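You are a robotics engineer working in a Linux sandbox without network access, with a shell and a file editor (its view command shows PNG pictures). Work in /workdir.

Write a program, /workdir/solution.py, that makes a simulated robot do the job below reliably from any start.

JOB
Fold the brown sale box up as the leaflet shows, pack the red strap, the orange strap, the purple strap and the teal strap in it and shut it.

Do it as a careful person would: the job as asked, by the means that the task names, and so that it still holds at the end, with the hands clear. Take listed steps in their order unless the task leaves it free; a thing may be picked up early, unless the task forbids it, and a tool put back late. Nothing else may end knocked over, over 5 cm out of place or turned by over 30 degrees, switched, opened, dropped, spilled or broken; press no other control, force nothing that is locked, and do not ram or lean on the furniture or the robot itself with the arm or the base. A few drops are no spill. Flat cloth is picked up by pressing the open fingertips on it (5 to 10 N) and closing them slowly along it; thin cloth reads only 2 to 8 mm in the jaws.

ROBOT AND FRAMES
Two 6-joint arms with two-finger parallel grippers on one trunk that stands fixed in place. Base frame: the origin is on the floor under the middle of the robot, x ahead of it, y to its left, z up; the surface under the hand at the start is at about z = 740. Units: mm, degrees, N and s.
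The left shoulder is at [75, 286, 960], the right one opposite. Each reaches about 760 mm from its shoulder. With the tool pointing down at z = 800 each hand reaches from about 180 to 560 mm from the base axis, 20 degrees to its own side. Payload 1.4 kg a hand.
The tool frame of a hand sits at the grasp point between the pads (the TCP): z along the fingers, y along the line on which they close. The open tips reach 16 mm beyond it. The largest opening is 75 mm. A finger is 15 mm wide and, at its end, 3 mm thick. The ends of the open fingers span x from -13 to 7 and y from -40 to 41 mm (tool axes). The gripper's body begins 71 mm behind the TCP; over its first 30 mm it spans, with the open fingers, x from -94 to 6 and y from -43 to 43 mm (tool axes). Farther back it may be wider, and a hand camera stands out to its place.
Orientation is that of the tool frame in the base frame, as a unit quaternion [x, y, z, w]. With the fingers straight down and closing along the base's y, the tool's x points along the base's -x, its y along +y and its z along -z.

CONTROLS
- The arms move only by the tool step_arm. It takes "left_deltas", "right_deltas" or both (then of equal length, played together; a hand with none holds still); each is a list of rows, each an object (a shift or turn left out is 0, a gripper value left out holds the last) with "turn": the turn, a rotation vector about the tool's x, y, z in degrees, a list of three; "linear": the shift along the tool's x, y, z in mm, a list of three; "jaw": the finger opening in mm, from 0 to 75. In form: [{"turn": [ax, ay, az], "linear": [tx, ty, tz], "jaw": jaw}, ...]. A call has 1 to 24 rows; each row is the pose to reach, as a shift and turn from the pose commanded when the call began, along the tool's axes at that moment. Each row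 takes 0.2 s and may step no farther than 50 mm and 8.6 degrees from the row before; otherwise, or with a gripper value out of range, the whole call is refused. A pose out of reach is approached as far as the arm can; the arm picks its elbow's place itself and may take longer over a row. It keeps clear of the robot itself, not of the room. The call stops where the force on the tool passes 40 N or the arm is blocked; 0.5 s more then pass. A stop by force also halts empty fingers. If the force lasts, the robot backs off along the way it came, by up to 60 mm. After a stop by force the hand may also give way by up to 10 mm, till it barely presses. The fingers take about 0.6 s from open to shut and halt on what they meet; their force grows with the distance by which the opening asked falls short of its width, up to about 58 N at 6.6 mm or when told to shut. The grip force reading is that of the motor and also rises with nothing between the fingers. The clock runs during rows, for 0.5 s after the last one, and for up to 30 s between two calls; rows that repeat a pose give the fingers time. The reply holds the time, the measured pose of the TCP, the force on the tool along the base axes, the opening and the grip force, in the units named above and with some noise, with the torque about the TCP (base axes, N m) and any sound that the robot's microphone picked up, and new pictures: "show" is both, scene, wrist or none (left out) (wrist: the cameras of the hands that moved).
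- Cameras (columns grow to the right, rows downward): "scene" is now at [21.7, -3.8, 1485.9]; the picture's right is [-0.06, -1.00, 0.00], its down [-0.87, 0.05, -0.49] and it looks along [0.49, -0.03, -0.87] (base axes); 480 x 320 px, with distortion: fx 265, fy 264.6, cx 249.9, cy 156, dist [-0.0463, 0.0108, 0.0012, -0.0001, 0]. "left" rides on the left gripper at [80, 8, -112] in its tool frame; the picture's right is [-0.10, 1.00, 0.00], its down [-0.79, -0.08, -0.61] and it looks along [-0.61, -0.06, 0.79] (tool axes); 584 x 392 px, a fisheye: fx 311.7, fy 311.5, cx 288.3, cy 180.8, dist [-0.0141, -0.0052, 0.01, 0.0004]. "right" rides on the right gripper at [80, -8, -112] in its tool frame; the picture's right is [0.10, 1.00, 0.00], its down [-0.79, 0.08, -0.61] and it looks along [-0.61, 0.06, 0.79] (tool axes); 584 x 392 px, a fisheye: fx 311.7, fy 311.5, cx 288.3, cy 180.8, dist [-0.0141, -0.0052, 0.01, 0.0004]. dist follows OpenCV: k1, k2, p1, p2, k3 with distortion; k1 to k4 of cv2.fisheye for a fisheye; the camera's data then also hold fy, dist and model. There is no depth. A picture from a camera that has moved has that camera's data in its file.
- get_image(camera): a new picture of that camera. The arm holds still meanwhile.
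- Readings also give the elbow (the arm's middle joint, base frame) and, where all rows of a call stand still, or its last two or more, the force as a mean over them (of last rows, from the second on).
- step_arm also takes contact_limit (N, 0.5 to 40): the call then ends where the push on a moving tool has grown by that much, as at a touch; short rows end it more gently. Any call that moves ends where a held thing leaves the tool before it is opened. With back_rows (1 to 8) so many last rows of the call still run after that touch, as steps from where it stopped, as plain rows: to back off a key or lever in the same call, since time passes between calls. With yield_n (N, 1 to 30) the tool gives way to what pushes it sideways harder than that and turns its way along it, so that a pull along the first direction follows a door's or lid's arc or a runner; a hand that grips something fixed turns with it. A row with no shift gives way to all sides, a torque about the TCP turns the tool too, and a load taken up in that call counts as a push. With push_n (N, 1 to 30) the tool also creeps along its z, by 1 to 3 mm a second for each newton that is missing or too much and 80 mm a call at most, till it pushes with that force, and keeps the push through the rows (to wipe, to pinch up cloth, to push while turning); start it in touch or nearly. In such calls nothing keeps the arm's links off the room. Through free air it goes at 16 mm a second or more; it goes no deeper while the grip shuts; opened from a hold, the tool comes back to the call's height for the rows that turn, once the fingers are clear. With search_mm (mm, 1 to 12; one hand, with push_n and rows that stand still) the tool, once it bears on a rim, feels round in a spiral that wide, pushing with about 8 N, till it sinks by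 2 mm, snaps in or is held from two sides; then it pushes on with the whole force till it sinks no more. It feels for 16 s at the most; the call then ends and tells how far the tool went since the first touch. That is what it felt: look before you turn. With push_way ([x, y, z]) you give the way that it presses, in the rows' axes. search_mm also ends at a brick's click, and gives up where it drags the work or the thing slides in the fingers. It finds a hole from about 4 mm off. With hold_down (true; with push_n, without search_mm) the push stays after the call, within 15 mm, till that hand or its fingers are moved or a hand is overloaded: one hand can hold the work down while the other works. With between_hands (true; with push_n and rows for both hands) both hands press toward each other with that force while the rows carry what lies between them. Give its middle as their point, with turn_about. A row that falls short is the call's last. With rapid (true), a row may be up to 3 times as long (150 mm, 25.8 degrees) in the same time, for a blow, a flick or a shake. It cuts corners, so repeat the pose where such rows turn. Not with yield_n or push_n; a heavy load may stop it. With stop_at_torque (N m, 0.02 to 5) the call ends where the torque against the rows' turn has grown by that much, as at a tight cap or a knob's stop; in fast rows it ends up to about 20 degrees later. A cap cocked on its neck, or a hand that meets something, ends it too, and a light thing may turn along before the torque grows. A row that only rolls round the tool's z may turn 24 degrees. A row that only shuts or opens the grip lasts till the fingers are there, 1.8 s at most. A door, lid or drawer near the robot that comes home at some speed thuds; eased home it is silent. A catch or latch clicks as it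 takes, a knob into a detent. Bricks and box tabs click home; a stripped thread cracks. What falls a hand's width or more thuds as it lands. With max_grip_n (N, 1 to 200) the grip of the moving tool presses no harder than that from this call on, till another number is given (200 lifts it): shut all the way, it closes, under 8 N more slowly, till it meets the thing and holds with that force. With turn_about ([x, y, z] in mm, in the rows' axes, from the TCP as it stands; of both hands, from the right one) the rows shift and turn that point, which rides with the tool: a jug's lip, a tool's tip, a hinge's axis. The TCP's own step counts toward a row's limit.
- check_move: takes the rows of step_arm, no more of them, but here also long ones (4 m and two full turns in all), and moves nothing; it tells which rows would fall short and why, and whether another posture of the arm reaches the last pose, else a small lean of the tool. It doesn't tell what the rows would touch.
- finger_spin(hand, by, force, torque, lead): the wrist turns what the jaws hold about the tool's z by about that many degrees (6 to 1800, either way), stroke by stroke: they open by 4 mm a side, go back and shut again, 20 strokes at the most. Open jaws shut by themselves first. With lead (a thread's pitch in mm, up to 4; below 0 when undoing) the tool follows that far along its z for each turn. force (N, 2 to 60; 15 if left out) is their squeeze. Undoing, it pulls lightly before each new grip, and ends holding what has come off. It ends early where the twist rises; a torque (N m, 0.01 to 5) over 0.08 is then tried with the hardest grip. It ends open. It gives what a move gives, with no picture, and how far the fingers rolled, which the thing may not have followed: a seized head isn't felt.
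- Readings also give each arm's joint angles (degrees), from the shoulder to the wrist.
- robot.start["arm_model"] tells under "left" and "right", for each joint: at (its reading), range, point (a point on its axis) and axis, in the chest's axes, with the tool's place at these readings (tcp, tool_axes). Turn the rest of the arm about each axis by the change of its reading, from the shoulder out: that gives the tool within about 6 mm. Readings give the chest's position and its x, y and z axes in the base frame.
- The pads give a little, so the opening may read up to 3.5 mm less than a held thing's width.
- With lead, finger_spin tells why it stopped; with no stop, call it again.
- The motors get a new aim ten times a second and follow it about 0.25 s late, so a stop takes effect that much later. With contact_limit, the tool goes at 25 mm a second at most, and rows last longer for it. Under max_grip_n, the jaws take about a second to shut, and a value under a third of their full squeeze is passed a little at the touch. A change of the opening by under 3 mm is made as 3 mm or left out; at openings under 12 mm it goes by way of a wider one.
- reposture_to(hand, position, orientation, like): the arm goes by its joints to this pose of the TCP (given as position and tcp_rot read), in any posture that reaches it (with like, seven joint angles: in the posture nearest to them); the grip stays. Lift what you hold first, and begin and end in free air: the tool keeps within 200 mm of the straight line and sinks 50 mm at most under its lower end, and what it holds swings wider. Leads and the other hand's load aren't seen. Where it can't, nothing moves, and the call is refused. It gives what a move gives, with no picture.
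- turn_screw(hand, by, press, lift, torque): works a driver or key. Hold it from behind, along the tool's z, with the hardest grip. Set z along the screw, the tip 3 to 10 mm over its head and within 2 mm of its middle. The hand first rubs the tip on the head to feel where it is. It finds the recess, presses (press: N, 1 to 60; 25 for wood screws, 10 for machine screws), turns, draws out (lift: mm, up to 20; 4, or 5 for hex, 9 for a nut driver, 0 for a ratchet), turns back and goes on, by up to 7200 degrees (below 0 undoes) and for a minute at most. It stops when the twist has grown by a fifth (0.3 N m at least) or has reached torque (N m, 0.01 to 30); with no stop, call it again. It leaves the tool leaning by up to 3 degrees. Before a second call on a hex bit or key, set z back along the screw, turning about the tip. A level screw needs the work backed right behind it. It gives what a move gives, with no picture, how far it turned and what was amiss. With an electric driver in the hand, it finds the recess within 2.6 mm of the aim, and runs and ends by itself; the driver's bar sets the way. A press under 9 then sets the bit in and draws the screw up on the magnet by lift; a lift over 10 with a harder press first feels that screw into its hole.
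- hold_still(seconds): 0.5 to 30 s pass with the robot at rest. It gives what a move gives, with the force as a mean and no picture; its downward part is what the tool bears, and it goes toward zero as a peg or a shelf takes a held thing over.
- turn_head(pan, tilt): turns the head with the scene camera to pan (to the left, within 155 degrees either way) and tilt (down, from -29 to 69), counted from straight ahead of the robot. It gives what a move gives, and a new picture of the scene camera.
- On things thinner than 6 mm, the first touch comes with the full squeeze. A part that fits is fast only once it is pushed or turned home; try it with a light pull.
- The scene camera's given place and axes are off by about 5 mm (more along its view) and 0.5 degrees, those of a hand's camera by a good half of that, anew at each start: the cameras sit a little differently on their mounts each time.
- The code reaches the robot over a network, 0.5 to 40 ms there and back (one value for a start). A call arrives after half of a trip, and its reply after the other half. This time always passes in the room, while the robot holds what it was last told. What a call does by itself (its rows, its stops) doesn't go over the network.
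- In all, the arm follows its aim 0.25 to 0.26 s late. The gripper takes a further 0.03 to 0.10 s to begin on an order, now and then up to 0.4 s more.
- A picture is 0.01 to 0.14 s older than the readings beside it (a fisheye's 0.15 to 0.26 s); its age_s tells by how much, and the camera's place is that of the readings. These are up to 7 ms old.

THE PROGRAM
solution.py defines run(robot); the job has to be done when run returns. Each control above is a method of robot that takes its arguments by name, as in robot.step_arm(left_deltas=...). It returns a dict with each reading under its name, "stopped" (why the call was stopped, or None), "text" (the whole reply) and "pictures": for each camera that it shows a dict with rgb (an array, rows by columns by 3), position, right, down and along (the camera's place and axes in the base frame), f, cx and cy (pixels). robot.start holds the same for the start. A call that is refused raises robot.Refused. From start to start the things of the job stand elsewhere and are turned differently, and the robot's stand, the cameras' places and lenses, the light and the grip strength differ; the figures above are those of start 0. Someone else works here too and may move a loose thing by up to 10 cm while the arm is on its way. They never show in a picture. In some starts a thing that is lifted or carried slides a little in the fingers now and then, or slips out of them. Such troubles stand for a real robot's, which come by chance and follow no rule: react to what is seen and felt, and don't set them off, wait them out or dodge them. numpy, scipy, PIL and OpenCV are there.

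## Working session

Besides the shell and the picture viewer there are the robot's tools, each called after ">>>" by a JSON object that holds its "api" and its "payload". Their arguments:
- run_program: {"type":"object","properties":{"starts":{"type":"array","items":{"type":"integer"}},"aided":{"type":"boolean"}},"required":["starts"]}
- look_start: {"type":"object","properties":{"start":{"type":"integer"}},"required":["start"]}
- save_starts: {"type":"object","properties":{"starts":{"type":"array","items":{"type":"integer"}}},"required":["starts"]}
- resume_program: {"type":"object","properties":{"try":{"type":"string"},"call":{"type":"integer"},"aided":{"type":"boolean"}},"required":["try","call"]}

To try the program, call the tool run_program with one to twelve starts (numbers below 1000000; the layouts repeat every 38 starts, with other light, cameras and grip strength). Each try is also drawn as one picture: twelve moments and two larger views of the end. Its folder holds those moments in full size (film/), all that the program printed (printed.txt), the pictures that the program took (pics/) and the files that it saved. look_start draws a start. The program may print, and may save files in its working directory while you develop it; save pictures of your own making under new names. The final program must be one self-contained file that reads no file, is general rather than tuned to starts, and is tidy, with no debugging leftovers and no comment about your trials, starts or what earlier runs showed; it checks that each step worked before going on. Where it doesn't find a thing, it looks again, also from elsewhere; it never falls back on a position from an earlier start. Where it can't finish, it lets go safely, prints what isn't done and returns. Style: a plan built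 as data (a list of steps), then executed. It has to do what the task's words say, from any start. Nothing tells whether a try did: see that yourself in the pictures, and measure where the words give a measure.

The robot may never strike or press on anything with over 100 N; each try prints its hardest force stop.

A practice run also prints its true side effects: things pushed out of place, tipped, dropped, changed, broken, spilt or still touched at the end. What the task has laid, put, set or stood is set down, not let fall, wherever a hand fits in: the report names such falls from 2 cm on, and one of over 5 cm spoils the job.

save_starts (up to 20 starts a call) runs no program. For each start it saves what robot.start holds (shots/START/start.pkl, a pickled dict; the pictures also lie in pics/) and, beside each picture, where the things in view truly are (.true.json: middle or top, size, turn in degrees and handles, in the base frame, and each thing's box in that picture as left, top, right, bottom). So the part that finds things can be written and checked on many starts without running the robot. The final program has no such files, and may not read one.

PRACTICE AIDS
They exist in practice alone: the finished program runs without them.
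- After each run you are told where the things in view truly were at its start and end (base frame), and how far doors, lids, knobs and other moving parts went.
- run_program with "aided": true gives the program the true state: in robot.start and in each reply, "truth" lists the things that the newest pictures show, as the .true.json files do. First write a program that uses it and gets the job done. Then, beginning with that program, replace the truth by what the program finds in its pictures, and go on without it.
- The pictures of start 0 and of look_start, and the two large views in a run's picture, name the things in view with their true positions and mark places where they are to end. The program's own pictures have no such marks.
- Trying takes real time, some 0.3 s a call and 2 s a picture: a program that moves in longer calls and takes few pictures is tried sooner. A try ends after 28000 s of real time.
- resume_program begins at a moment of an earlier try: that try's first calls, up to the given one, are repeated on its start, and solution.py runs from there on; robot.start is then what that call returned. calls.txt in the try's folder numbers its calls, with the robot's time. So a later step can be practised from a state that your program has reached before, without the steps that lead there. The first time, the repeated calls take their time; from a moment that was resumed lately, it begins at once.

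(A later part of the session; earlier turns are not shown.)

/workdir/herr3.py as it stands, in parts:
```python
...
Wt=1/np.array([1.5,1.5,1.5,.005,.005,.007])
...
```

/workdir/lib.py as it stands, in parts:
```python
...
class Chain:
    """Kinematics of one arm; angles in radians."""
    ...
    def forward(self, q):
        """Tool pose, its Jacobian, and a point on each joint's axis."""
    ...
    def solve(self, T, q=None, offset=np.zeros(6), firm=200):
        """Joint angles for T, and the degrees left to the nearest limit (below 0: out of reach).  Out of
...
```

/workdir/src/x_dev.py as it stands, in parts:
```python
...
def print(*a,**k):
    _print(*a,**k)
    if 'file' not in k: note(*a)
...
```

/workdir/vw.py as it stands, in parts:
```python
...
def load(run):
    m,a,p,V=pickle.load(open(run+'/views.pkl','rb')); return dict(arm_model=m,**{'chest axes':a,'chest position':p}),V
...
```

```bash
cd /workdir && cat > herr7.py <<'E'
from herr3 import *
import lib
np.set_printoptions(precision=1)
start=pickle.load(open('shots/0/start.pkl','rb')); C={h:lib.Chain(start,h) for h in lib.HANDS}; so=np.array((.6,.7,1.3,3.2,1.5,1.7))
print(start['arm_model']['left']['range'])
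for (run,h),D0 in G.items():
    D=[d for d in D0 if d['q'][2]>np.radians(55)]
    if len(D)<12 or len(D)>60: continue
    Jr=np.zeros((6,6)); Jr[:3]=C[h].forward(np.radians((0,35,95,45,90,0)))[1][:3]
    f=lambda d:np.c_[(d['J']-Jr)*np.radians(so),np.eye(6)[:,:3]*1.5]
    A=np.vstack([f(d)*Wt[:,None] for d in D]); b=np.concatenate([d['e']*Wt for d in D]); p=np.linalg.solve(A.T@A+np.eye(9),A.T@b)
    S=sorted([d for d in D0 if d['q'][2]<np.radians(50)],key=lambda d:d['q'][2])
    for d in S[:1]+S[-1:]*(len(S)>3):
        r=(d['e']-f(d)@p); t=d['J'][3:,1]; u=np.cross(t,Z); B=np.array([u,t,Z])
        print(run[4:],h[0],p[:6]*so,'q',np.degrees(d['q']).round().astype(int),'rad/tan/z',B@r[:3],np.degrees(B@r[3:]))
E
python3 herr7.py
```

```text
[[-148.0, 173.0], [-88.0, 118.0], [0.0, 0.0], [2.0, 175.0], [-88.0, 88.0], [2.0, 178.0], [-118.0, 118.0]]
start11 r [-0.3 -0.2  1.4 -2.4 -0.2  2. ] q [24 63 42 69 90 -1] rad/tan/z [-3.   3.2 -0.7] [-0.4  0.5 -0.1]
start11 l [ 0.5 -1.1  0.8 -2.2  3.   2.9] q [ 28  71  28  84  87 -63] rad/tan/z [ 4.3  1.7 -0.8] [-1.  -1.2 -0.5]
start11 l [ 0.5 -1.1  0.8 -2.2  3.   2.9] q [ 29  62  46  75  87 -62] rad/tan/z [-1.4 -0.2 -1.9] [-0.8 -0.3 -0. ]
start17 l [ 0.8 -0.3  0.5 -0.6  2.6  1.7] q [ 26  71  29  81  88 -65] rad/tan/z [ 0.5 -1.5  3.7] [-0.2 -0.9  0. ]
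start17 l [ 0.8 -0.3  0.5 -0.6  2.6  1.7] q [17 60 49 71 87 -6] rad/tan/z [-0.3 -1.8 -0.6] [ 0.1 -0.1  0.5]
start17 r [-0.5 -0.6  0.7  2.6 -1.7  0.1] q [45 71 26 72 92  2] rad/tan/z [-5.6  6.7 -3.7] [-0.9  0.7  0.7]
start17 r [-0.5 -0.6  0.7  2.6 -1.7  0.1] q [ 24  62  45  71  92 -66] rad/tan/z [-0.2 -1.3 -3.1] [0.5 0.2 0. ]
start20 r [ 0.7 -0.3  0.9 -5.2  1.1 -0.6] q [ 24  66  37  81  89 -62] rad/tan/z [ 5.2 -1.9 -8.9] [ 0.6  1.4 -0.1]
start20 r [ 0.7 -0.3  0.9 -5.2  1.1 -0.6] q [29 63 44 77 89  2] rad/tan/z [ 4.  -2.8 -3.4] [-0.3  0.5 -0.4]
start20 l [ 0.1 -0.4  1.3 -1.5  0.2 -1.9] q [ 26  71  27  82  90 -64] rad/tan/z [ 0.3 -1.1 -4.8] [-1.6  0.4 -0.4]
start20 l [ 0.1 -0.4  1.3 -1.5  0.2 -1.9] q [ 25  62  44  74  90 -63] rad/tan/z [-2.6 -0.1  0.2] [-0.8  0.   0.4]
start21 r [ 0.4 -0.3  1.1 -1.   0.3  0.4] q [ 26  72  25  83  89 -65] rad/tan/z [-0.3  0.2 -1.9] [ 0.3  0.8 -0.4]
start21 r [ 0.4 -0.3  1.1 -1.   0.3  0.4] q [25 61 47 66 89 -2] rad/tan/z [-0.8  1.  -3.7] [ 0.2  0.3 -0.3]
start21 l [-0.3 -0.9  1.5 -2.5 -0.8  2.8] q [ 24  64  40  76  91 -67] rad/tan/z [-3.8  1.4 -2.1] [-1.1  0.2  0.5]
start24 r [ 0.7 -0.9  2.5  0.3  0.9  0.2] q [ 28  69  31  78  89 -62] rad/tan/z [-10.4  -0.3 -18. ] [ 1.2  2.7 -0.3]
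start24 r [ 0.7 -0.9  2.5  0.3  0.9  0.2] q [ 30  59  49  69  89 -61] rad/tan/z [-1.3  0.  -3.5] [ 0.4  0.5 -0.3]
start24 l [-0.7 -0.7  0.1 -5.2 -2.  -1.2] q [ 23  67  36  82  92 -65] rad/tan/z [12.  -2.9 -7. ] [-0.9  0.5 -0.4]
start24 l [-0.7 -0.7  0.1 -5.2 -2.  -1.2] q [ 25  60  50  76  92 -63] rad/tan/z [ 8.  -1.7 -5.1] [-0.9  0.4 -0.3]
start1 r [-0.  -0.1  0.5 -2.6  0.6 -0.4] q [ 21  66  37  79  90 -68] rad/tan/z [ 1.3  3.4 -0.4] [0.2 0.2 0.7]
start1 r [-0.  -0.1  0.5 -2.6  0.6 -0.4] q [ 21  60  49  73  90 -68] rad/tan/z [0.  4.3 1.8] [-0.  -0.2  0.6]
start1 l [ 0.  -0.4  0.1 -2.7  0.4 -0.8] q [ 27  69  32  81  89 -62] rad/tan/z [ 4.4  3.4 -3.7] [-1.2 -0.  -0.4]
start1 l [ 0.  -0.4  0.1 -2.7  0.4 -0.8] q [52 62 46 68 91 11] rad/tan/z [ 0.3  1.5 -1.8] [ 0.6  0.7 -0.3]
start10 l [ 0.4 -0.3  0.9 -0.2  0.7  2.8] q [ 34  73  24  83  90 -59] rad/tan/z [ 1.3 -1.7 -0.9] [-0.1  0.4 -0.1]
start10 l [ 0.4 -0.3  0.9 -0.2  0.7  2.8] q [ 34  63  43  73  90 -58] rad/tan/z [ 1.1 -0.5 -0.7] [-0.2  0.4 -0. ]
start10 r [ 0.3 -0.   1.4  2.9  0.1  0.1] q [ 19  61  46  68  90 -71] rad/tan/z [-9.7  1.5 -4.2] [ 0.5  0.8 -0.3]
start10 r [ 0.3 -0.   1.4  2.9  0.1  0.1] q [ 19  59  49  66  90 -71] rad/tan/z [-6.9  2.5 -4. ] [ 0.6  0.8 -0. ]
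start24 r [ 0.6 -0.3  2.2  0.   0.9  0.2] q [ 30  61  46  71  89 -61] rad/tan/z [-0.2 -0.8 -2.1] [0.4 0.5 0.1]
start24 r [ 0.6 -0.3  2.2  0.   0.9  0.2] q [ 29  58  50  70  89 -60] rad/tan/z [-4.9  0.9  1.1] [ 0.2 -1.  -0.3]
start24 l [-0.7 -0.7  2.3 -7.6 -2.1 -1.2] q [ 1 64 40 73 91 -6] rad/tan/z [11.9 -5.8 -5.2] [-0.4  1.3 -1. ]
start24 l [-0.7 -0.7  2.3 -7.6 -2.1 -1.2] q [ 23  60  50  76  92 -62] rad/tan/z [ 5.5 -0.6 -3.4] [-0.8  0.3 -0.6]
start3 r [-0.1 -0.6  1.5 -2.1 -0.8 -1.9] q [ 25  66  38  77  91 -62] rad/tan/z [ 0.2  2.7 -5.3] [0.6 0.8 0.3]
start3 l [ 0.4 -0.3  0.4  4.8  0.3 -0.6] q [47 74 20 80 89  5] rad/tan/z [-14.2 -30.5  -6.7] [ 0.7  0.6 -2. ]
start3 l [ 0.4 -0.3  0.4  4.8  0.3 -0.6] q [ 21  60  47  67  90 -65] rad/tan/z [ -8.1 -12.6  -3.3] [-0.5  0.5 -1.3]
start35 r [ 0.7 -0.2  1.5 -3.   2.4 -1.4] q [ 19  70  29  82  88 -67] rad/tan/z [-0.4  2.8 -2.3] [-0.1  0.7 -0.2]
start35 l [-0.3 -0.6  0.4  3.9 -0.7  2.6] q [ 30  66  38  73  91 -65] rad/tan/z [-3.6 -0.3 -4.5] [-0.7  0.4 -0.1]
start35 l [-0.3 -0.6  0.4  3.9 -0.7  2.6] q [36 59 50 61 91  2] rad/tan/z [ 1.6  1.3 -0.7] [-0.1  0.1 -0.1]
```

```bash
cd /workdir; wc -l src/*; cat src/a_math.py src/b_kin.py src/c_model.py
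```

```text
  104 src/a_math.py
   43 src/b_kin.py
   80 src/c_model.py
  109 src/d_view.py
  244 src/e_world.py
  189 src/f_hand.py
  124 src/g_job.py
  694 src/h_ops.py
   54 src/i_plan.py
   89 src/x_dev.py
 1730 total
"""Folds the brown sale box as its leaflet shows, packs the four straps in it and shuts it.

One Kalman filter follows the box, each of its creases and the errors of both arms from the
pictures.  The card springs back by about half, so every panel is bent well past its place, again
and again, till it is seen to rest there.  The steps are listed in PLAN at the end.
"""
import re
from collections import namedtuple

import cv2
import numpy as np
from scipy.ndimage import map_coordinates
from scipy.spatial.transform import Rotation

X, Y, Z = np.eye(3)
DOWN = np.diag([-1., 1., -1.])
HANDS = ('left', 'right')


class Trouble(Exception):
    """Something did not work, or is not where it was."""


def vec(*v):
    return np.array(v, float)


def sin(deg):
    return np.sin(np.radians(deg))


def cos(deg):
    return np.cos(np.radians(deg))


def asin(ratio):
    return np.degrees(np.arcsin(np.clip(ratio, -1, 1)))


def bearing(v):
    return np.degrees(np.arctan2(v[1], v[0]))


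def unit(v):
    return v / np.linalg.norm(v, axis=-1, keepdims=True)


def expm(v):
    return Rotation.from_rotvec(v).as_matrix()


def logm(R):
    return Rotation.from_matrix(R).as_rotvec()


def rot(axis, deg):
    return expm(unit(np.asarray(axis, float)) * np.radians(deg))


def heading(deg):
    return rot(Z, deg) @ X


def wrap(deg):
    return (deg + 180) % 360 - 180


def frame(R=np.eye(3), p=(0, 0, 0)):
    T = np.eye(4)
    T[:3, :3], T[:3, 3] = R, p
    return T


def inv(T):
    return frame(T[:3, :3].T, -T[:3, :3].T @ T[:3, 3])


def apply(T, P):
    return np.asarray(P, float) @ T[:3, :3].T + T[:3, 3]


def handed(T):
    """Turns the y axis round if T is a mirrored frame."""
    return np.diag([1, np.sign(np.linalg.det(T)), 1, 1])


def nudge(T, d):
    """T shifted by d[:3] (mm) and turned in place by d[3:] (rad), in the axes it is given in."""
    return frame(expm(d[3:]) @ T[:3, :3], T[:3, 3] + d[:3])


def gap(T, U):
    """The d for which nudge(U, d) is T."""
    return np.r_[T[:3, 3] - U[:3, 3], logm(T[:3, :3] @ U[:3, :3].T)]


def tool(body, toward=0., tilt=0.):
    """Fingers down with the gripper's body on the side of heading `body`, then leant so that
    they point toward heading `toward`."""
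    return rot(heading(toward - 90), tilt) @ rot(Z, body) @ DOWN



TABLE = frame(p=(0, 0, 740.))

class Chain:
    """Kinematics of one arm; angles in radians."""
    JOINTS = [0, 1, 3, 4, 5, 6]
    STRAIGHT = np.radians(14)

    def __init__(self, start, hand):
        model = start['arm_model'][hand]
        chest = frame(np.array(start['chest axes'], float).T, start['chest position'])
        pick = lambda key: np.array(model[key], float)[self.JOINTS]
        self.at, self.limits = np.radians(pick('at')), np.radians(pick('range'))
        self.limits[2, 0] = self.STRAIGHT
        self.points, self.axes = apply(chest, pick('point')), unit(pick('axis') @ chest[:3, :3].T)
        self.home = chest @ frame(expm(logm(np.array(model['tool_axes'], float).T)), model['tcp'])

    def forward(self, q):
        """Tool pose, its Jacobian, and a point on each joint's axis."""
        R, t, points, axes = np.eye(3), np.zeros(3), [], []
        for turn, point, axis in zip(expm(self.axes * (q - self.at)[:, None]), self.points, self.axes):
            points.append(R @ point + t)
            axes.append(R @ axis)
            t = t + R @ (point - turn @ point)
            R = R @ turn
        T, points, axes = frame(R, t) @ self.home, np.array(points), np.array(axes)
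        return T, np.r_[np.cross(axes, T[:3, 3] - points).T, axes.T], points

    def solve(self, T, q=None, offset=np.zeros(6), firm=200):
        """Joint angles for T, and the degrees left to the nearest limit (below 0: out of reach).  Out of
        reach, the tool leans the more to get to its place, the less firm its turn is."""
        q = np.radians([0, 20, 80, 50, 90, 0.]) if q is None else q.copy()
        weight, elbow = vec(1, 1, 1, firm, firm, firm), np.eye(6)[2]
        least_squares = lambda J, e: np.linalg.solve(J.T @ J + 25 * np.eye(6), J.T @ e)
        for _ in range(30):
            now, J, _ = self.forward(q)
            e, J = gap(T, now) * weight, J * weight[:, None]
            step, left = least_squares(J, e), elbow * (self.STRAIGHT + offset - q)
            if step[2] < left[2]:
                step = left + least_squares(J * (1 - elbow), e - J @ left)
            if np.linalg.norm(J @ step) < .05:
                break
            q += step * min(1, .45 / np.abs(step).max())
        room = np.degrees(np.minimum(q - offset - self.limits[:, 0], self.limits[:, 1] - q + offset).min())
        return q, room - np.linalg.norm(e)

# The blank, flat, in the box frame: origin on the table under the middle of the base, the lid
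# toward +y.  A panel is (parent, point on its crease, way from the crease to the panel, outline).
CARD = 2.8
SIDE, EAR, FRONT, TOP, INNER, BACK, LID, FLAP, WING = 81.5, 83.1, 86.7, 135.6, 142.3, 86.6, 135.6, 298.6, 77.2
SIDE_EDGE, INNER_EDGE, FLAP_EDGE, WING_EDGE = 131., 188.5, 339., 118.


def both_sides(half):
    return half + [(-x, y) for x, y in half[::-1]]


PANELS = {
    'base': (None, None, None, both_sides([(SIDE, -FRONT), (SIDE, BACK)])),
    'front': ('base', (0, -FRONT), -Y, both_sides([(82.5, -TOP), (82.5, -FRONT)])),
    'top': ('front', (0, -TOP), -Y, both_sides([(79, -INNER), (79, -TOP)])),
    'inner': ('top', (0, -INNER), -Y, both_sides([(76.5, -INNER_EDGE), (79, -INNER)])),
    'back': ('base', (0, BACK), Y, both_sides([(82.5, BACK), (82.5, LID)])),
    'lid': ('back', (0, LID), Y, both_sides([(WING, LID), (WING, FLAP)])),
    'flap': ('lid', (0, FLAP), Y, both_sides([(73, FLAP), (61, FLAP_EDGE)]))}
for mark, s in (('+', 1), ('-', -1)):
    for name, parent, crease, way, outline in (
            ('side', 'base', (SIDE, 0), s * X,
             [(SIDE, -EAR), (SIDE_EDGE, -EAR), (SIDE_EDGE, EAR), (SIDE, EAR)]),
            ('front ear', 'side' + mark, (0, -EAR), -Y,
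             [(84.5, -EAR), (84.5, -141.3), (119.5, -141.3), (129.3, -123), (129.3, -EAR)]),
            ('back ear', 'side' + mark, (0, EAR), Y,
             [(84.5, EAR), (84.5, 139.5), (119.2, 139.5), (129.2, 120), (129.2, EAR)]),
            ('wing', 'lid', (WING, 0), s * X,
             [(WING, 140), (88.5, 146), (98, 155), (109.8, 171.5), (WING_EDGE, 187), (WING_EDGE, 276), (WING, 289.8)])):
        PANELS[name + mark] = (parent, (s * crease[0], crease[1]), way, [(s * x, y) for x, y in outline])
NAMES = list(PANELS)


def placed(angles):
    """Where each panel of the flat blank gets to when its creases stand at these angles."""
    out = {}
    for name, (parent, crease, way, _) in PANELS.items():
        out[name] = np.eye(4)
        if parent:
            pivot, R = vec(*crease, CARD / 2), rot(np.cross(way, Z), angles.get(name, 0.))
            out[name] = out[parent] @ frame(R, pivot - R @ pivot)
    return out


def family(name):
    return [name] + [n for child in NAMES if PANELS[child][0] == name for n in family(child)]


def outline_marks(spacing=5.):
    """Points along all panel edges (flat blank), their outward normals and panel numbers; each panel's bounds."""
    points, normals, owners, walls = [], [], [], []
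    for k, name in enumerate(NAMES):
        corners = np.array([(*c, CARD / 2) for c in PANELS[name][3]])
        walls.append([])
        for a, b in zip(corners, np.roll(corners, -1, 0)):
            out = unit(np.cross(b - a, Z))
            out *= np.sign(out @ (a - corners.mean(0)))
            walls[k].append((*out[:2], out @ a))
            count = int(np.linalg.norm(b - a) / spacing)
            for t in (np.arange(count) + .5) / max(count, 1):
                points.append(a + (b - a) * t), normals.append(out), owners.append(k)
    return np.array(points), np.array(normals), np.array(owners), [np.array(w) for w in walls]


MARKS, MARK_OUT, MARK_PANEL, WALLS = outline_marks()


def first_hit(panels, eye, targets):
    """How far along the rays from the eye through the targets the box is met (1: at the target)."""
    depth = np.full(len(targets), np.inf)
    for k, name in enumerate(NAMES):
        back = inv(panels[name])
        e, d = apply(back, eye), (targets - eye) @ back[:3, :3].T
        for level in (0, CARD / 2, CARD):
            t = (level - e[2]) / np.where(np.abs(d[:, 2]) < 1e-9, 1e-9, d[:, 2])
            xy = e[:2] + t[:, None] * d[:, :2]
            hit = (t > 0) & (t < depth) & (xy @ WALLS[k][:, :2].T <= WALLS[k][:, 2]).all(1)
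            depth[hit] = t[hit]
    return depth
```

```bash
cd /workdir; cat src/e_world.py
```

```text
CELL = 3.
GRID = np.stack(np.meshgrid(np.arange(100, 860, CELL), np.arange(-620, 620, CELL), [0], indexing='ij'), -1)[:, :, 0]
STRAP_RADIUS, STRAP_HEIGHT = 25., 20.
NARROW = 425.  # The least room to the left in which the arms can work.


class World:
    """What is known of the box and of the robot's own errors, as one Kalman filter."""
    BOX, SCENE = slice(0, 3), slice(27, 33)
    OFFSET = {'left': slice(3, 9), 'right': slice(9, 15)}
    REST = {'left': slice(15, 21), 'right': slice(21, 27)}
    CREASE = {name: 32 + k for k, name in enumerate(NAMES) if k}
    REST_SPREAD = vec(1.2, 1.2, 1.2, .004, .004, .004)
    SURE = np.radians(3)

    def __init__(self, start):
        self.chain = {hand: Chain(start, hand) for hand in HANDS}
        self.mount = {hand: np.zeros(6) for hand in HANDS}
        self.seen_at = {hand: np.zeros(6) for hand in HANDS}
        self.x, self.mirror = np.zeros(32 + len(NAMES)), 1
        offsets = np.radians([1, 1, 1.5, 2.5, 2, 2])
        self.P = np.diag(np.r_[30, 30, .1, offsets, offsets, self.REST_SPREAD, self.REST_SPREAD,
                               5, 5, 8, .01, .01, .01, [.003] * (len(NAMES) - 1)] ** 2)

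    def box(self, x=None):
        """The box frame; mirrored if the lid lies to the robot's right, so that +x always points away."""
        x = self.x if x is None else x
        return TABLE @ frame(expm(Z * x[2]) * (1, self.mirror, 1), (x[0], x[1], 0))

    def angles(self, x=None):
        x = self.x if x is None else x
        return {name: np.degrees(x[i]) for name, i in self.CREASE.items()}

    def tool(self, hand, q, x=None):
        """True pose of the tool at joint readings q."""
        x = self.x if x is None else x
        return nudge(self.chain[hand].forward(q + x[self.OFFSET[hand]])[0], x[self.REST[hand]])

    def joints(self, hand, T, q=None, firm=200):
        """Joint readings that truly put the tool at T, and the room left to the limits."""
        offset, T = self.x[self.OFFSET[hand]], nudge(T, -self.x[self.REST[hand]])
        q, room = self.chain[hand].solve(T, None if q is None else q + offset, offset, firm)
        return q - offset, room

    def loosen(self, shift=3., turn=1.5):
        self.P[self.BOX, self.BOX] += np.diag(vec(shift, shift, np.radians(turn)) ** 2)

    def expect(self, name, angle, spread):
        i = self.CREASE[name]
        self.P[i], self.P[:, i] = 0, 0
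        self.x[i], self.P[i, i] = np.radians(angle), np.radians(spread) ** 2

    def camera(self, view, x=None):
        """True pose of a view's camera, the point about which its errors turn it, and how it
        moves with the filter's state."""
        x = self.x if x is None else x
        follows = np.zeros((6, len(x)))
        if view.hand is None:
            follows[:, self.SCENE] = np.eye(6)
            pose = nudge(view.pose, x[self.SCENE])
            return pose, pose[:3, 3], follows
        follows[:, self.OFFSET[view.hand]] = self.chain[view.hand].forward(view.q + x[self.OFFSET[view.hand]])[1]
        follows[:, self.REST[view.hand]] = np.eye(6)
        T = self.tool(view.hand, view.q, x)
        return T @ nudge(view.on_tool, self.mount[view.hand]), T[:3, 3], follows

    def calibrate_mount(self, views):
        """Places a hand's camera on its tool by where the open fingertips show in its pictures."""
        ends = [vec(6.3, side * (views[0].jaw / 2 + 1.7), 15) for side in (-1, 1)]
        pixels = lambda d: views[0].project(apply(inv(nudge(views[0].on_tool, np.r_[d, 0, 0, 0])), ends))
        found = [[p for p in (view.finger_end(guess) for view in views) if p is not None] for guess in pixels([0] * 3)]
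        if all(found):
            found, d = np.array([np.median(f, 0) for f in found]), np.zeros(3)
            for _ in range(3):
                J = np.array([(pixels(d + step) - pixels(d)).ravel() for step in np.eye(3)]).T
                d += np.linalg.solve(J.T @ J + .02 * np.eye(3), J.T @ (found - pixels(d)).ravel() - .02 * d)
            self.mount[views[0].hand][:3] = d

    def unsure(self):
        return [name for name, i in self.CREASE.items() if self.P[i, i] > self.SURE ** 2]

    def marks(self, x=None, which=slice(None)):
        """Places, outward ways and panel normals of the outline marks, in the box frame."""
        panels = placed(self.angles(x))
        T = np.array([panels[name] for name in NAMES])[MARK_PANEL[which]]
        turned = lambda v: np.einsum('nij,nj->ni', T[:, :3, :3], v[which])
        return turned(MARKS) + T[:, :3, 3], turned(MARK_OUT), T[:, :3, 2]

    def outline(self, view, x, names):
        """The marks of these panels that stand out from what is behind them: numbers, places, pixels,
        outward normals in the picture, and whether it is the bare background that is behind them."""
        marks = np.flatnonzero(np.isin(MARK_PANEL, [NAMES.index(name) for name in names]))
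        to_camera = inv(self.camera(view, x)[0]) @ self.box(x)
        eye, (P, out, up) = inv(to_camera)[:3, 3], self.marks(x, marks)
        across = unit(np.cross(np.cross(up, out), P - eye))
        across *= np.sign((across * out).sum(1))[:, None]
        P += up * (CARD / 2 * np.sign((across * up).sum(1)))[:, None]
        step = across * np.linalg.norm(P - eye, axis=1)[:, None]
        behind = first_hit(placed(self.angles(x)), eye, np.r_[P + .004 * step, P + .02 * step]).reshape(2, -1).min(0)
        pixels = view.project(apply(to_camera, P))
        normals = unit(view.project(apply(to_camera, P + across)) - pixels)
        return [a[behind > 1.025] for a in (marks, apply(self.box(x), P), pixels, normals, np.isinf(behind))]

    def slopes(self, view, x, P, marks, normals):
        """How the marks move along their normals in the picture with the filter's state."""
        camera, centre, follows = self.camera(view, x)
        pixels = lambda P: (view.project(apply(inv(camera), P)) * normals).sum(1)
        now = pixels(P)
        g = np.array([(pixels(P + .1 * axis) - now) / .1 for axis in np.eye(3)]).T
        box, panels = self.box(x), placed(self.angles(x))
        J = -np.c_[g, np.cross(P - centre, g)] @ follows
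        J[:, :2], J[:, 2] = g[:, :2], np.cross(P - box[:3, 3], g)[:, 2]
        for name, i in self.CREASE.items():
            _, crease, way, _ = PANELS[name]
            T = box @ panels[name]
            moves = np.isin(MARK_PANEL[marks], [NAMES.index(n) for n in family(name)])
            axis = self.mirror * T[:3, :3] @ np.cross(way, Z)
            J[:, i] = moves * (np.cross(P - apply(T, (*crease, CARD / 2)), g) @ axis)
        return J

    def age(self, hand, q):
        """The part of an arm's error that the joint offsets leave over fades as the arm moves."""
        keep, i = np.exp(-np.linalg.norm(q - self.seen_at[hand]) / .5), self.REST[hand]
        self.x[i] *= keep
        self.P[i] *= keep
        self.P[:, i] *= keep
        self.P[i, i] += (1 - keep ** 2) * np.diag(self.REST_SPREAD ** 2)
        self.seen_at[hand] = q

    def fit(self, view, x):
        """Best state for this view, searched from x; its covariance; the share of the outline that
        shows where it should.  Panels on unsure creases are left out."""
        known, names = np.linalg.inv(self.P), set(NAMES).difference(*map(family, self.unsure()))
        for most in (36, 24, 14, 8, 5, 3, 3):
            *found, bare = self.outline(view, x, names)
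            marks, P, pixels, normals = (a[bare] for a in found)
            if not len(marks):
                return x, self.P, 0
            J = self.slopes(view, x, P, marks, normals)
            reach = np.clip(2 + 3 * np.sqrt(np.einsum('ij,jk,ik->i', J, self.P, J)), 3, most)
            miss, found, in_view = view.card_edges(pixels, normals, reach)
            J, miss, reach, step = J[found], miss[found], reach[found], np.zeros(len(x))
            for tight in (1.5, 2.5, 4, 5):
                weight = 1 / (1 + ((miss - J @ step) / np.maximum(.8, reach / tight)) ** 2)
                weight /= np.maximum(1, reach / 4) ** 2
                spread = np.linalg.inv(known + J.T @ (J * weight[:, None]))
                step = spread @ (J.T @ (weight * miss) - known @ (x - self.x))
            x = x + step
        return x, (spread + spread.T) / 2, (np.abs(miss - J @ step) < 1.5).sum() / max(in_view.sum(), 30)

    def search_crease(self, view, x, name):
        """The angle at which the edges of a panel, and of those on it, show best, if need be a few pixels
        beside their place; None if none stands out."""
        i, x = self.CREASE[name], x.copy()
        names = set(family(name)).difference(*[family(n) for n in self.unsure() if n in family(name)[1:]])
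        expected, spread = np.degrees(self.x[i]), np.degrees(np.sqrt(self.P[i, i]))
        angles, scores = np.arange(max(expected - 2.5 * spread, -35), expected + 2.5 * spread, 1.5), []
        for angle in angles:
            x[i] = np.radians(angle)
            pixels, normals, bare = self.outline(view, x, names)[2:]
            scores.append([np.nansum(view.edge_strength(pixels + shift * normals, normals, bare) - .35)
                           - .5 * ((angle - expected) / spread) ** 2 - .1 * abs(shift) for shift in (0, -2, 2, -4, 4, -6, 6)])
        scores = np.array(scores)
        return next((angles[best.argmax()] for best in (scores[:, 0], scores.max(1)) if best.max() > 3), None)

    def update(self, view):
        """Takes a view in, if the box shows in it about where it should."""
        if view.hand:
            self.age(view.hand, view.q)
        x, spread, share = self.fit(view, self.x)
        unsure = self.unsure()
        if share > .5 and unsure:
            for name in unsure:
                angle = None if name in sum((family(n)[1:] for n in self.unsure()), []) else self.search_crease(view, x, name)
                if angle is not None:
                    self.expect(name, angle, 2)
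                    x[self.CREASE[name]] = np.radians(angle)
            x, spread, share = self.fit(view, x)
        if share > .5:
            self.x, self.P = x, spread
        return share > .5

    def from_above(self, view, layer, level=0, grid=GRID):
        """A layer of the view as it would lie on the grid at this height over the table."""
        points = apply(inv(self.camera(view)[0]) @ TABLE, grid + level * Z)
        return view.sample(layer, view.project(points), 0) * (points[..., 2] > 0)

    def search_box(self, view, turns):
        """Puts the box where its shape, turned by one of these angles, covers the most card in the view."""
        card, half = np.float32(self.from_above(view, view.mask('card')) - .4), 130
        around = np.stack(np.meshgrid(*[CELL * np.arange(-half, half + 1)] * 2, [0], indexing='ij'), -1).reshape(-1, 3)
        eye = apply(inv(self.box()), self.camera(view)[0][:3, 3])
        shape = np.isfinite(first_hit(placed(self.angles()), eye, around * (1, self.mirror, 1)))
        shape = np.float32(shape.reshape(2 * half + 1, -1))
        shape = 2 * shape - cv2.dilate(shape, np.ones((15, 15)))
        turned = lambda turn: cv2.warpAffine(shape, cv2.getRotationMatrix2D((half, half), turn, 1), shape.shape)
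        scores = np.array([cv2.filter2D(card, -1, turned(turn), borderType=cv2.BORDER_CONSTANT) for turn in turns])
        k, row, column = np.unravel_index(scores.argmax(), scores.shape)
        yaw = wrap(turns[k])
        if abs(yaw) > 90:
            yaw, self.mirror = wrap(yaw + 180), -self.mirror
        self.x[self.BOX] = *GRID[row, column, :2], np.radians(yaw)
        self.loosen(8, 3)

    def find_strap(self, view, colour, close=False):
        """Middle of the coiled strap of this colour on the table, or None.  In a close, clear view
        its width tells its distance better than the height of the camera does."""
        def footprint(grid, band):
            levels = STRAP_HEIGHT * (vec(.2, .8) if close else vec(.5))
            layers = [np.float32(self.from_above(view, mask, level, grid) > .5) for level in levels]
            return np.min([cv2.morphologyEx(layer, cv2.MORPH_CLOSE, np.ones((band, band))) for layer in layers], 0)

        mask, radius = view.mask(colour), CELL * np.hypot(*np.mgrid[-16:17, -16:17])
        disc, ring = radius < STRAP_RADIUS, (radius > STRAP_RADIUS + 14) & (radius < STRAP_RADIUS + 23)
        score = cv2.filter2D(footprint(GRID, 3), -1, disc / disc.sum() - 2 * ring / ring.sum())
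        black = np.float32((view.hsv[..., 1:] < .35).all(2) & (view.own == 0))
        score -= cv2.filter2D(self.from_above(view, black), -1, (radius < 48) / (radius < 48).sum())
        if score.max() < .55:
            return None
        best = GRID[np.unravel_index(score.argmax(), score.shape)]
        eye = self.camera(view)[0][:3, 3] * (1, 1, 0)
        around = np.stack(np.meshgrid(*[np.arange(-46, 47)] * 2, [0]), -1)[:, :, 0]
        sight = frame(rot(Z, bearing(best - eye)), best)
        cells = around[(footprint(apply(sight, around), 7) > 0) & (np.linalg.norm(around, axis=2) < STRAP_RADIUS + 14)]
        scale = np.clip(2 * STRAP_RADIUS / (np.ptp(cells[:, 1]) + 1), .75, 1.25) if close else 1
        return eye + scale * (apply(sight, (cells.min(0) + cells.max(0)) / 2) - eye)

    def bare_table(self, view, known):
        """The x of the table's front edge, the y of its left end (a wall stands there), and for each
        cell the distance to anything that is neither bare table nor on the known cells."""
        saturation, value = (self.from_above(view, view.hsv[..., k]) for k in (1, 2))
        grey, xs, ys = (saturation < .12) & (value > .1), GRID[:, 0, 0], GRID[0, :, 1]
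        shade = np.log(np.where(grey, value, np.nan))

        def straight_edges(shade, least):
            step = np.abs(shade[4:] - shade[:-4])
            return (np.nan_to_num(step) > least).sum(1) > .6 * np.maximum(np.isfinite(step).sum(1), 60)

        edge = xs[4:][straight_edges(shade[:, np.abs(ys) < 380], .06) & (xs[4:] < self.x[0] - SIDE)].max(initial=xs[0])
        ends = ys[4:][straight_edges(shade[xs > 560].T, .05) & (ys[4:] > NARROW - 30)]
        near = np.linalg.norm(GRID[..., :2] - self.x[:2], axis=2) < 350
        bare = known | grey & (np.abs(value / np.median(value[grey & near & (xs[:, None] > edge)]) - 1) < .3)
        return edge, max(min(ends, default=0), NARROW), CELL * cv2.distanceTransform(np.uint8(bare), cv2.DIST_L2, 5)
```

```bash
cd /workdir; cat src/f_hand.py src/g_job.py
```

```text
class Aim:
    """Where a fingertip is to be and how the tool is to stand, the opening, and the force with
    which the tip is to press.  finger: -1 or 1 for the tip on that side of the tool's y, 0 for
    the point between the tips.  span: the opening that the jaws will truly have, if it differs."""

    def __init__(self, tip, R, jaw, finger=0, push=(0, 0, 0), span=None, speed=200):
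        self.tip, self.R, self.jaw, self.push, self.speed = vec(*tip), R, np.clip(jaw, 0, 75), vec(*push), speed
        self.point = vec(lowest_corner(R), finger * (self.jaw if span is None else span) / 2, 16)

    def pose(self, within):
        return within @ frame(self.R, self.tip - self.R @ self.point) @ handed(within)


def lowest_corner(R):
    """Tool x of the place on a fingertip's end that meets the table first."""
    return 1.2 - np.clip(35 * R[2, 0], -5.2, 5.2)


class Hand:
    """Moves one arm to true poses: its joint offsets, friction and softness are made up for.
    Aims are in the box frame unless another is named."""
    LAG = np.radians([.22, .9, .55, .55, .48, .42])
    STIFF = vec(80, 80, 80, 10, 10, 10) * 1000
    MOST_FOLDED = 152  # Degrees of the elbow; beyond them the forearm meets the trunk.

    def __init__(self, robot, world, name):
        self.robot, self.world, self.name, self.chain = robot, world, name, world.chain[name]
        self.other = self.post = self.carries = None
        self.clicks, self.jaw, self.in_step = 0, 75., False
        self.read(robot.start)
        self.forget()

    def read(self, reply):
        get = lambda key: reply[f'{self.name}_{key}']
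        self.reading = frame(Rotation.from_quat(get('tcp_rot')).as_matrix(), get('position'))
        self.q = self.chain.solve(self.reading, np.radians(get('joint angles'))[Chain.JOINTS], np.full(6, -1.))[0]
        self.width, self.force = get('grip_width'), vec(*get('force'))

    def forget(self):
        """Gives up the goal: the arm is to stay where it is."""
        self.goal, self.sent, self.lag, self.load, self.push = self.q, self.q, np.zeros(6), np.zeros(6), np.zeros(3)

    def command_anew(self):
        """Rows count from the last command, which is unknown at the start and after a stop: this sets it."""
        T = self.chain.forward(self.sent)[0]
        try:
            self.read(self.robot.reposture_to(
                hand=self.name, position=T[:3, 3].tolist(), like=np.insert(np.degrees(self.sent), 2, 0).tolist(),
                orientation=Rotation.from_matrix(T[:3, :3]).as_quat().tolist()))
            self.in_step = True
        except self.robot.Refused:
            pass

    def frame(self, within):
        return self.world.box() if within is None else within

    def tip(self, aim, within=None):
        """Where the point of the tool that this aim speaks of is now."""
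        within = self.frame(within)
        return apply(inv(within) @ self.world.tool(self.name, self.q) @ handed(within), aim.point)

    def from_shoulder(self, place, within=None):
        return vec(*place) - apply(inv(self.frame(within)), self.chain.points[0])

    def outward(self, place, within=None):
        return bearing(self.from_shoulder(place, within))

    def room(self, aims, within=None):
        """Degrees that the joints have to spare at the worst of these aims."""
        q, least = None, np.inf
        for aim in aims:
            q, room = self.world.joints(self.name, aim.pose(self.frame(within)), q)
            least = min(least, room, self.MOST_FOLDED - np.degrees(q[2]))
        return least

    def choose(self, options, aims_for, within=None):
        """The first option whose aims the arm reaches with room to spare, else the best one."""
        rooms = []
        for option in options:
            rooms.append(self.room(aims_for(option), within))
            if rooms[-1] > 5:
                break
        if max(rooms) < -3:
            raise Trouble(f'the {self.name} hand does not reach that far')
        return options[int(np.argmax(rooms))]

    def rows(self, aims, within=None, rest=3, exact=True):
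        """Joint commands and openings that lead through the aims and rest there for some rows.  The
        jaws answer sooner than the arm, so they get their orders a row later."""
        within, commands, jaws = self.frame(within), [], [self.jaw]
        goal, lag, load, push = self.goal, self.lag, self.load, self.push
        for aim in aims:
            start, end = self.world.tool(self.name, goal), aim.pose(within)
            point = apply(handed(within), aim.point)
            a, b, turn = apply(start, point), apply(end, point), gap(end, start)[3:]
            first, change, touches = push, within[:3, :3] @ aim.push - push, not push.any()
            count = int(np.ceil(max(1, np.linalg.norm(change) / (3.5 if touches else 8),
                                    5 * np.linalg.norm(b - a) / aim.speed,
                                    np.degrees(np.linalg.norm(turn)) / min(7, aim.speed / 10))))
            for part in np.arange(1, count + 1) / count:
                R, push = expm(turn * part) @ start[:3, :3], first + change * part ** (1 + touches)
                T = frame(R, a + (b - a) * part - R @ point)
                q, room = self.world.joints(self.name, T, goal, 200 if exact else 40)
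                if exact and room < -8:
                    raise Trouble(f'the {self.name} hand does not reach that far')
                q = np.clip(q, *(self.chain.limits + np.radians([1, -1])).T)
                bend = self.chain.forward(q)[1].T @ np.r_[push, np.cross(R @ point, push)] / self.STIFF
                goal, load, lag = q, bend, np.clip(lag + 3 * (q + bend - goal - load), -self.LAG, self.LAG)
                commands.append(goal + load + lag)
                jaws.append(aim.jaw)
        self.goal, self.lag, self.load, self.push, self.jaw, self.post = goal, lag, load, push, jaws[-1], None
        rest = max(rest, jaws[-1] != jaws[-2])
        return list(zip(commands + commands[-1:] * rest, jaws + jaws[-1:] * rest))

    def go(self, *aims, within=None, rest=3, **options):
        play({self: self.rows(aims, within, rest)}, **options)

    def travel(self, aim, within=None, rest=3):
        """Up, over the box and down to the aim; the wrist turns the way round that its joints allow."""
        start, end = self.world.tool(self.name, self.goal), aim.pose(self.frame(within))
        a, b = (apply(inv(TABLE) @ T, (lowest_corner(T), 0, 16)) for T in (start, end))
        rows = self.rows([Aim(a, start[:3, :3], self.jaw)], TABLE, 0) if self.push.any() else []
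        if np.linalg.norm(gap(end, start) * (1, 1, 0, 60, 60, 60)) > 45:
            line, marks = np.linspace(a, b, 7), apply(inv(TABLE) @ self.world.box(), self.world.marks()[0])
            near = np.linalg.norm(marks[:, None, :2] - line[:, :2], axis=2).min(1) < 110
            lift = lambda p: np.r_[p[:2], max(p[2], marks[near, 2].max(initial=40) + 30)]
            joints = np.linspace(self.goal, self.world.joints(self.name, end)[0], 7)
            turns = [self.world.tool(self.name, q)[:3, :3] for q in joints]
            ways = zip(np.linspace(lift(a), lift(b), 7), turns, [self.jaw] + 6 * [aim.jaw])
            rows += self.rows([Aim(*way) for way in ways], TABLE, 0, exact=False)
        play({self: rows + self.rows([aim], within, rest)})

    def settle(self, good=1., tries=2):
        """Works off what friction has left of the way to the goal."""
        for _ in range(tries):
            J, short, lag = self.chain.forward(self.q)[1], self.goal - self.q, self.sent - self.q
            if np.linalg.norm(J[:3] @ short) < good:
                break
            way, matters = np.sign(short), np.abs(short) * np.linalg.norm(J[:3], axis=0) > .4
            self.lag = np.where(matters, way * np.maximum(way * lag, .8 * self.LAG), lag - short)
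            play({self: [(self.goal + self.lag, self.jaw)] * 3})

    def wait(self, rows, **options):
        play({self: [(self.sent, self.jaw)] * rows}, **options)

    def view(self):
        return Picture(self.robot.get_image(camera=self.name)['pictures'][self.name], self)


def play(rows, **options):
    """Sends joint commands for one hand or both.  Card that slides out from between the fingers
    stops the rows, and so may a lagging arm; then they are taken up again."""
    first, lagged = next(iter(rows)), False
    while any(rows.values()):
        for hand in (first, first.other):
            if not hand.in_step:
                hand.command_anew()
        deltas, sent, left = {}, {hand: hand.sent for hand in rows}, []
        while len(left) < 24 and any(rows.values()):
            whole = True
            for hand, commands in rows.items():
                q, jaw = commands[0] if commands else (sent[hand], hand.jaw)
                d = gap(hand.chain.forward(q)[0], hand.chain.forward(sent[hand])[0])
                parts = int(max(np.linalg.norm(d[:3]) / 48, np.degrees(np.linalg.norm(d[3:])) / 8.3)) + 1
                sent[hand], whole = sent[hand] + (q - sent[hand]) / parts, whole and parts == 1
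                D = inv(hand.chain.forward(hand.sent)[0]) @ hand.chain.forward(sent[hand])[0]
                deltas.setdefault(hand.name + '_deltas', []).append(
                    dict(linear=D[:3, 3].tolist(), turn=np.degrees(logm(D[:3, :3])).tolist(), jaw=float(jaw)))
            left.append(rows)
            rows = {hand: commands[whole:] for hand, commands in rows.items()}
        reply = first.robot.step_arm(**deltas, **options)
        first.read(reply), first.other.read(reply)
        first.clicks += len(re.findall('click', ''.join(re.findall('heard.*', reply['text']))))
        for hand in rows:
            hand.sent = sent[hand]
        stop = reply['stopped'] or next(iter(re.findall('.*out of reach.*', reply['text'])), None)
        if stop:
            first.in_step = first.other.in_step = False
            lags = 'blocked' in stop and not lagged and all(np.linalg.norm(hand.force) < 15 for hand in rows)
            row, lagged = re.search(r'row (\d+)', stop), lagged or lags
            if not (row and (lags or 'held thing left' in stop)):
                for hand in rows:
                    hand.forget()
                raise Trouble(stop)
            rows = left[min(int(row[1]), len(left)) - 1]
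            for hand, commands in rows.items():
                hand.sent = commands[0][0] if commands else hand.sent


LID_END, FRONT_END = 1, -1
STRAPS = ('red', 'orange', 'purple', 'teal')

# Ways to hold the box down: the end whose hand does it, the place, the tool, the opening, the force.
HOLDS = {'by the front': (FRONT_END, (0, -121, CARD), tool(90, 90, 38), 75, 12),
         'by the lid': (LID_END, (0, 150, CARD), tool(-90, -90, 35), 75, 15),
         'from behind': (LID_END, (0, 28, CARD), tool(-90, -90, 40), 75, 20),
         'by the base': (FRONT_END, (0, -36, CARD), tool(90, 90, 30), 60, 18),
         'by the rim': (FRONT_END, (0, -74, 51), tool(0, 90, 45), 0, 18)}


class Job:
    """The two hands and what they know of the table."""

    def __init__(self, robot):
        self.robot, self.world = robot, World(robot.start)
        self.left, self.right = self.hands = [Hand(robot, self.world, name) for name in HANDS]
        self.left.other, self.right.other = self.right, self.left
        self.found, self.seen, self.edge, self.end, self.bare, self.work = False, None, None, None, None, None
        self.straps, self.packed = {}, {}

    def hand(self, end):
        return self.left if end * self.world.mirror > 0 else self.right

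    def aside(self, hand, x, y):
        side = 1 if hand is self.left else -1
        hand.travel(Aim((x, side * y, 240), tool(-side * 20), 0 if hand.carries else 75), TABLE)

    def park(self, hand):
        if hand.post != 'parked':
            self.aside(hand, 240, 340)
            hand.post = 'parked'

    def alone(self, hand):
        self.park(hand.other)
        return hand

    def hold(self, how):
        """Has one hand hold the box down; returns the other."""
        end, place, R, jaw, force = HOLDS[how]
        hand, place = self.hand(end), vec(*place)
        if hand.post != how:
            self.alone(hand).travel(Aim(place + 70 * Z, R, jaw))
            self.look(hand)
            hand.go(Aim(place + 6 * Z, R, jaw, speed=100))
            hand.settle(1.5)
            press = Aim(place, R, jaw, push=-force * Z)
            hand.go(Aim(place, R, jaw, speed=30), press, rest=1)
            if not -13 < hand.tip(press)[2] - place[2] < 6:
                raise Trouble(f'the hand does not bear on the box {how}')
            hand.post = how
        return hand.other

    def views(self):
        """The table from the head, with the arms out of the way, and then from each hand."""
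        for hand in self.hands:
            self.park(hand)
        yield Picture(self.robot.get_image(camera='scene')['pictures']['scene'])
        for hand in self.hands:
            for place in ((300, 340), (400, 280), (380, 100)):
                self.aside(hand, *place)
                yield hand.view()
            self.park(hand)

    def survey(self):
        """Finds the box, wherever it is now; returns the view that shows it."""
        for view in self.views():
            self.seen = view
            self.world.loosen()
            if self.found and self.world.update(view):
                return view
            yaw = np.degrees(self.world.x[2])
            self.world.search_box(view, yaw + np.arange(-45, 46, 3) if self.found else np.arange(0, 360, 4))
            if self.world.update(view):
                self.found = True
                return view
        raise Trouble('the box is nowhere to be seen')

    def look(self, hand):
        """Checks the box and its creases in a picture from this hand."""
        view = self.seen = hand.view()
        for shift, turn in ((2, 1), (10, 4)):
            self.world.loosen(shift, turn)
            if self.world.update(view):
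                return view
        raise Trouble('the box is not where it was')

    def angle(self, name):
        """The angle of a crease in the last view, also if that is far from what was expected."""
        if name in self.world.unsure():
            self.world.expect(name, 50, 35)
            self.world.update(self.seen)
        if name in self.world.unsure():
            raise Trouble(f'the {name} panel does not show')
        return self.world.angles()[name]

    def doubt(self, name):
        """Has the next picture measure a crease anew, if that has been bent before."""
        angle = self.world.angles()[name]
        if angle > 12:
            self.world.expect(name, angle, 20)

    def strap(self, colour):
        """Where a strap was last seen; it is looked for if that is not known."""
        if colour not in self.straps:
            spots = (self.world.find_strap(view, colour) for view in self.views())
            spot = next((spot for spot in spots if spot is not None), None)
            if spot is None:
                raise Trouble(f'the {colour} strap is nowhere to be seen')
            self.straps[colour] = spot
        return self.straps[colour]

    def nearest(self, spot):
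        return self.left if spot[1] > 0 else self.right

    def let_go(self):
        """Takes both hands off the box; a strap stays in its hand."""
        for hand in sorted(self.hands, key=lambda hand: hand.post in HOLDS):
            if not hand.carries and hand.jaw < hand.width + 3:
                hand.jaw = min(hand.width + 15, 75)
                hand.wait(3)
            self.park(hand)
```

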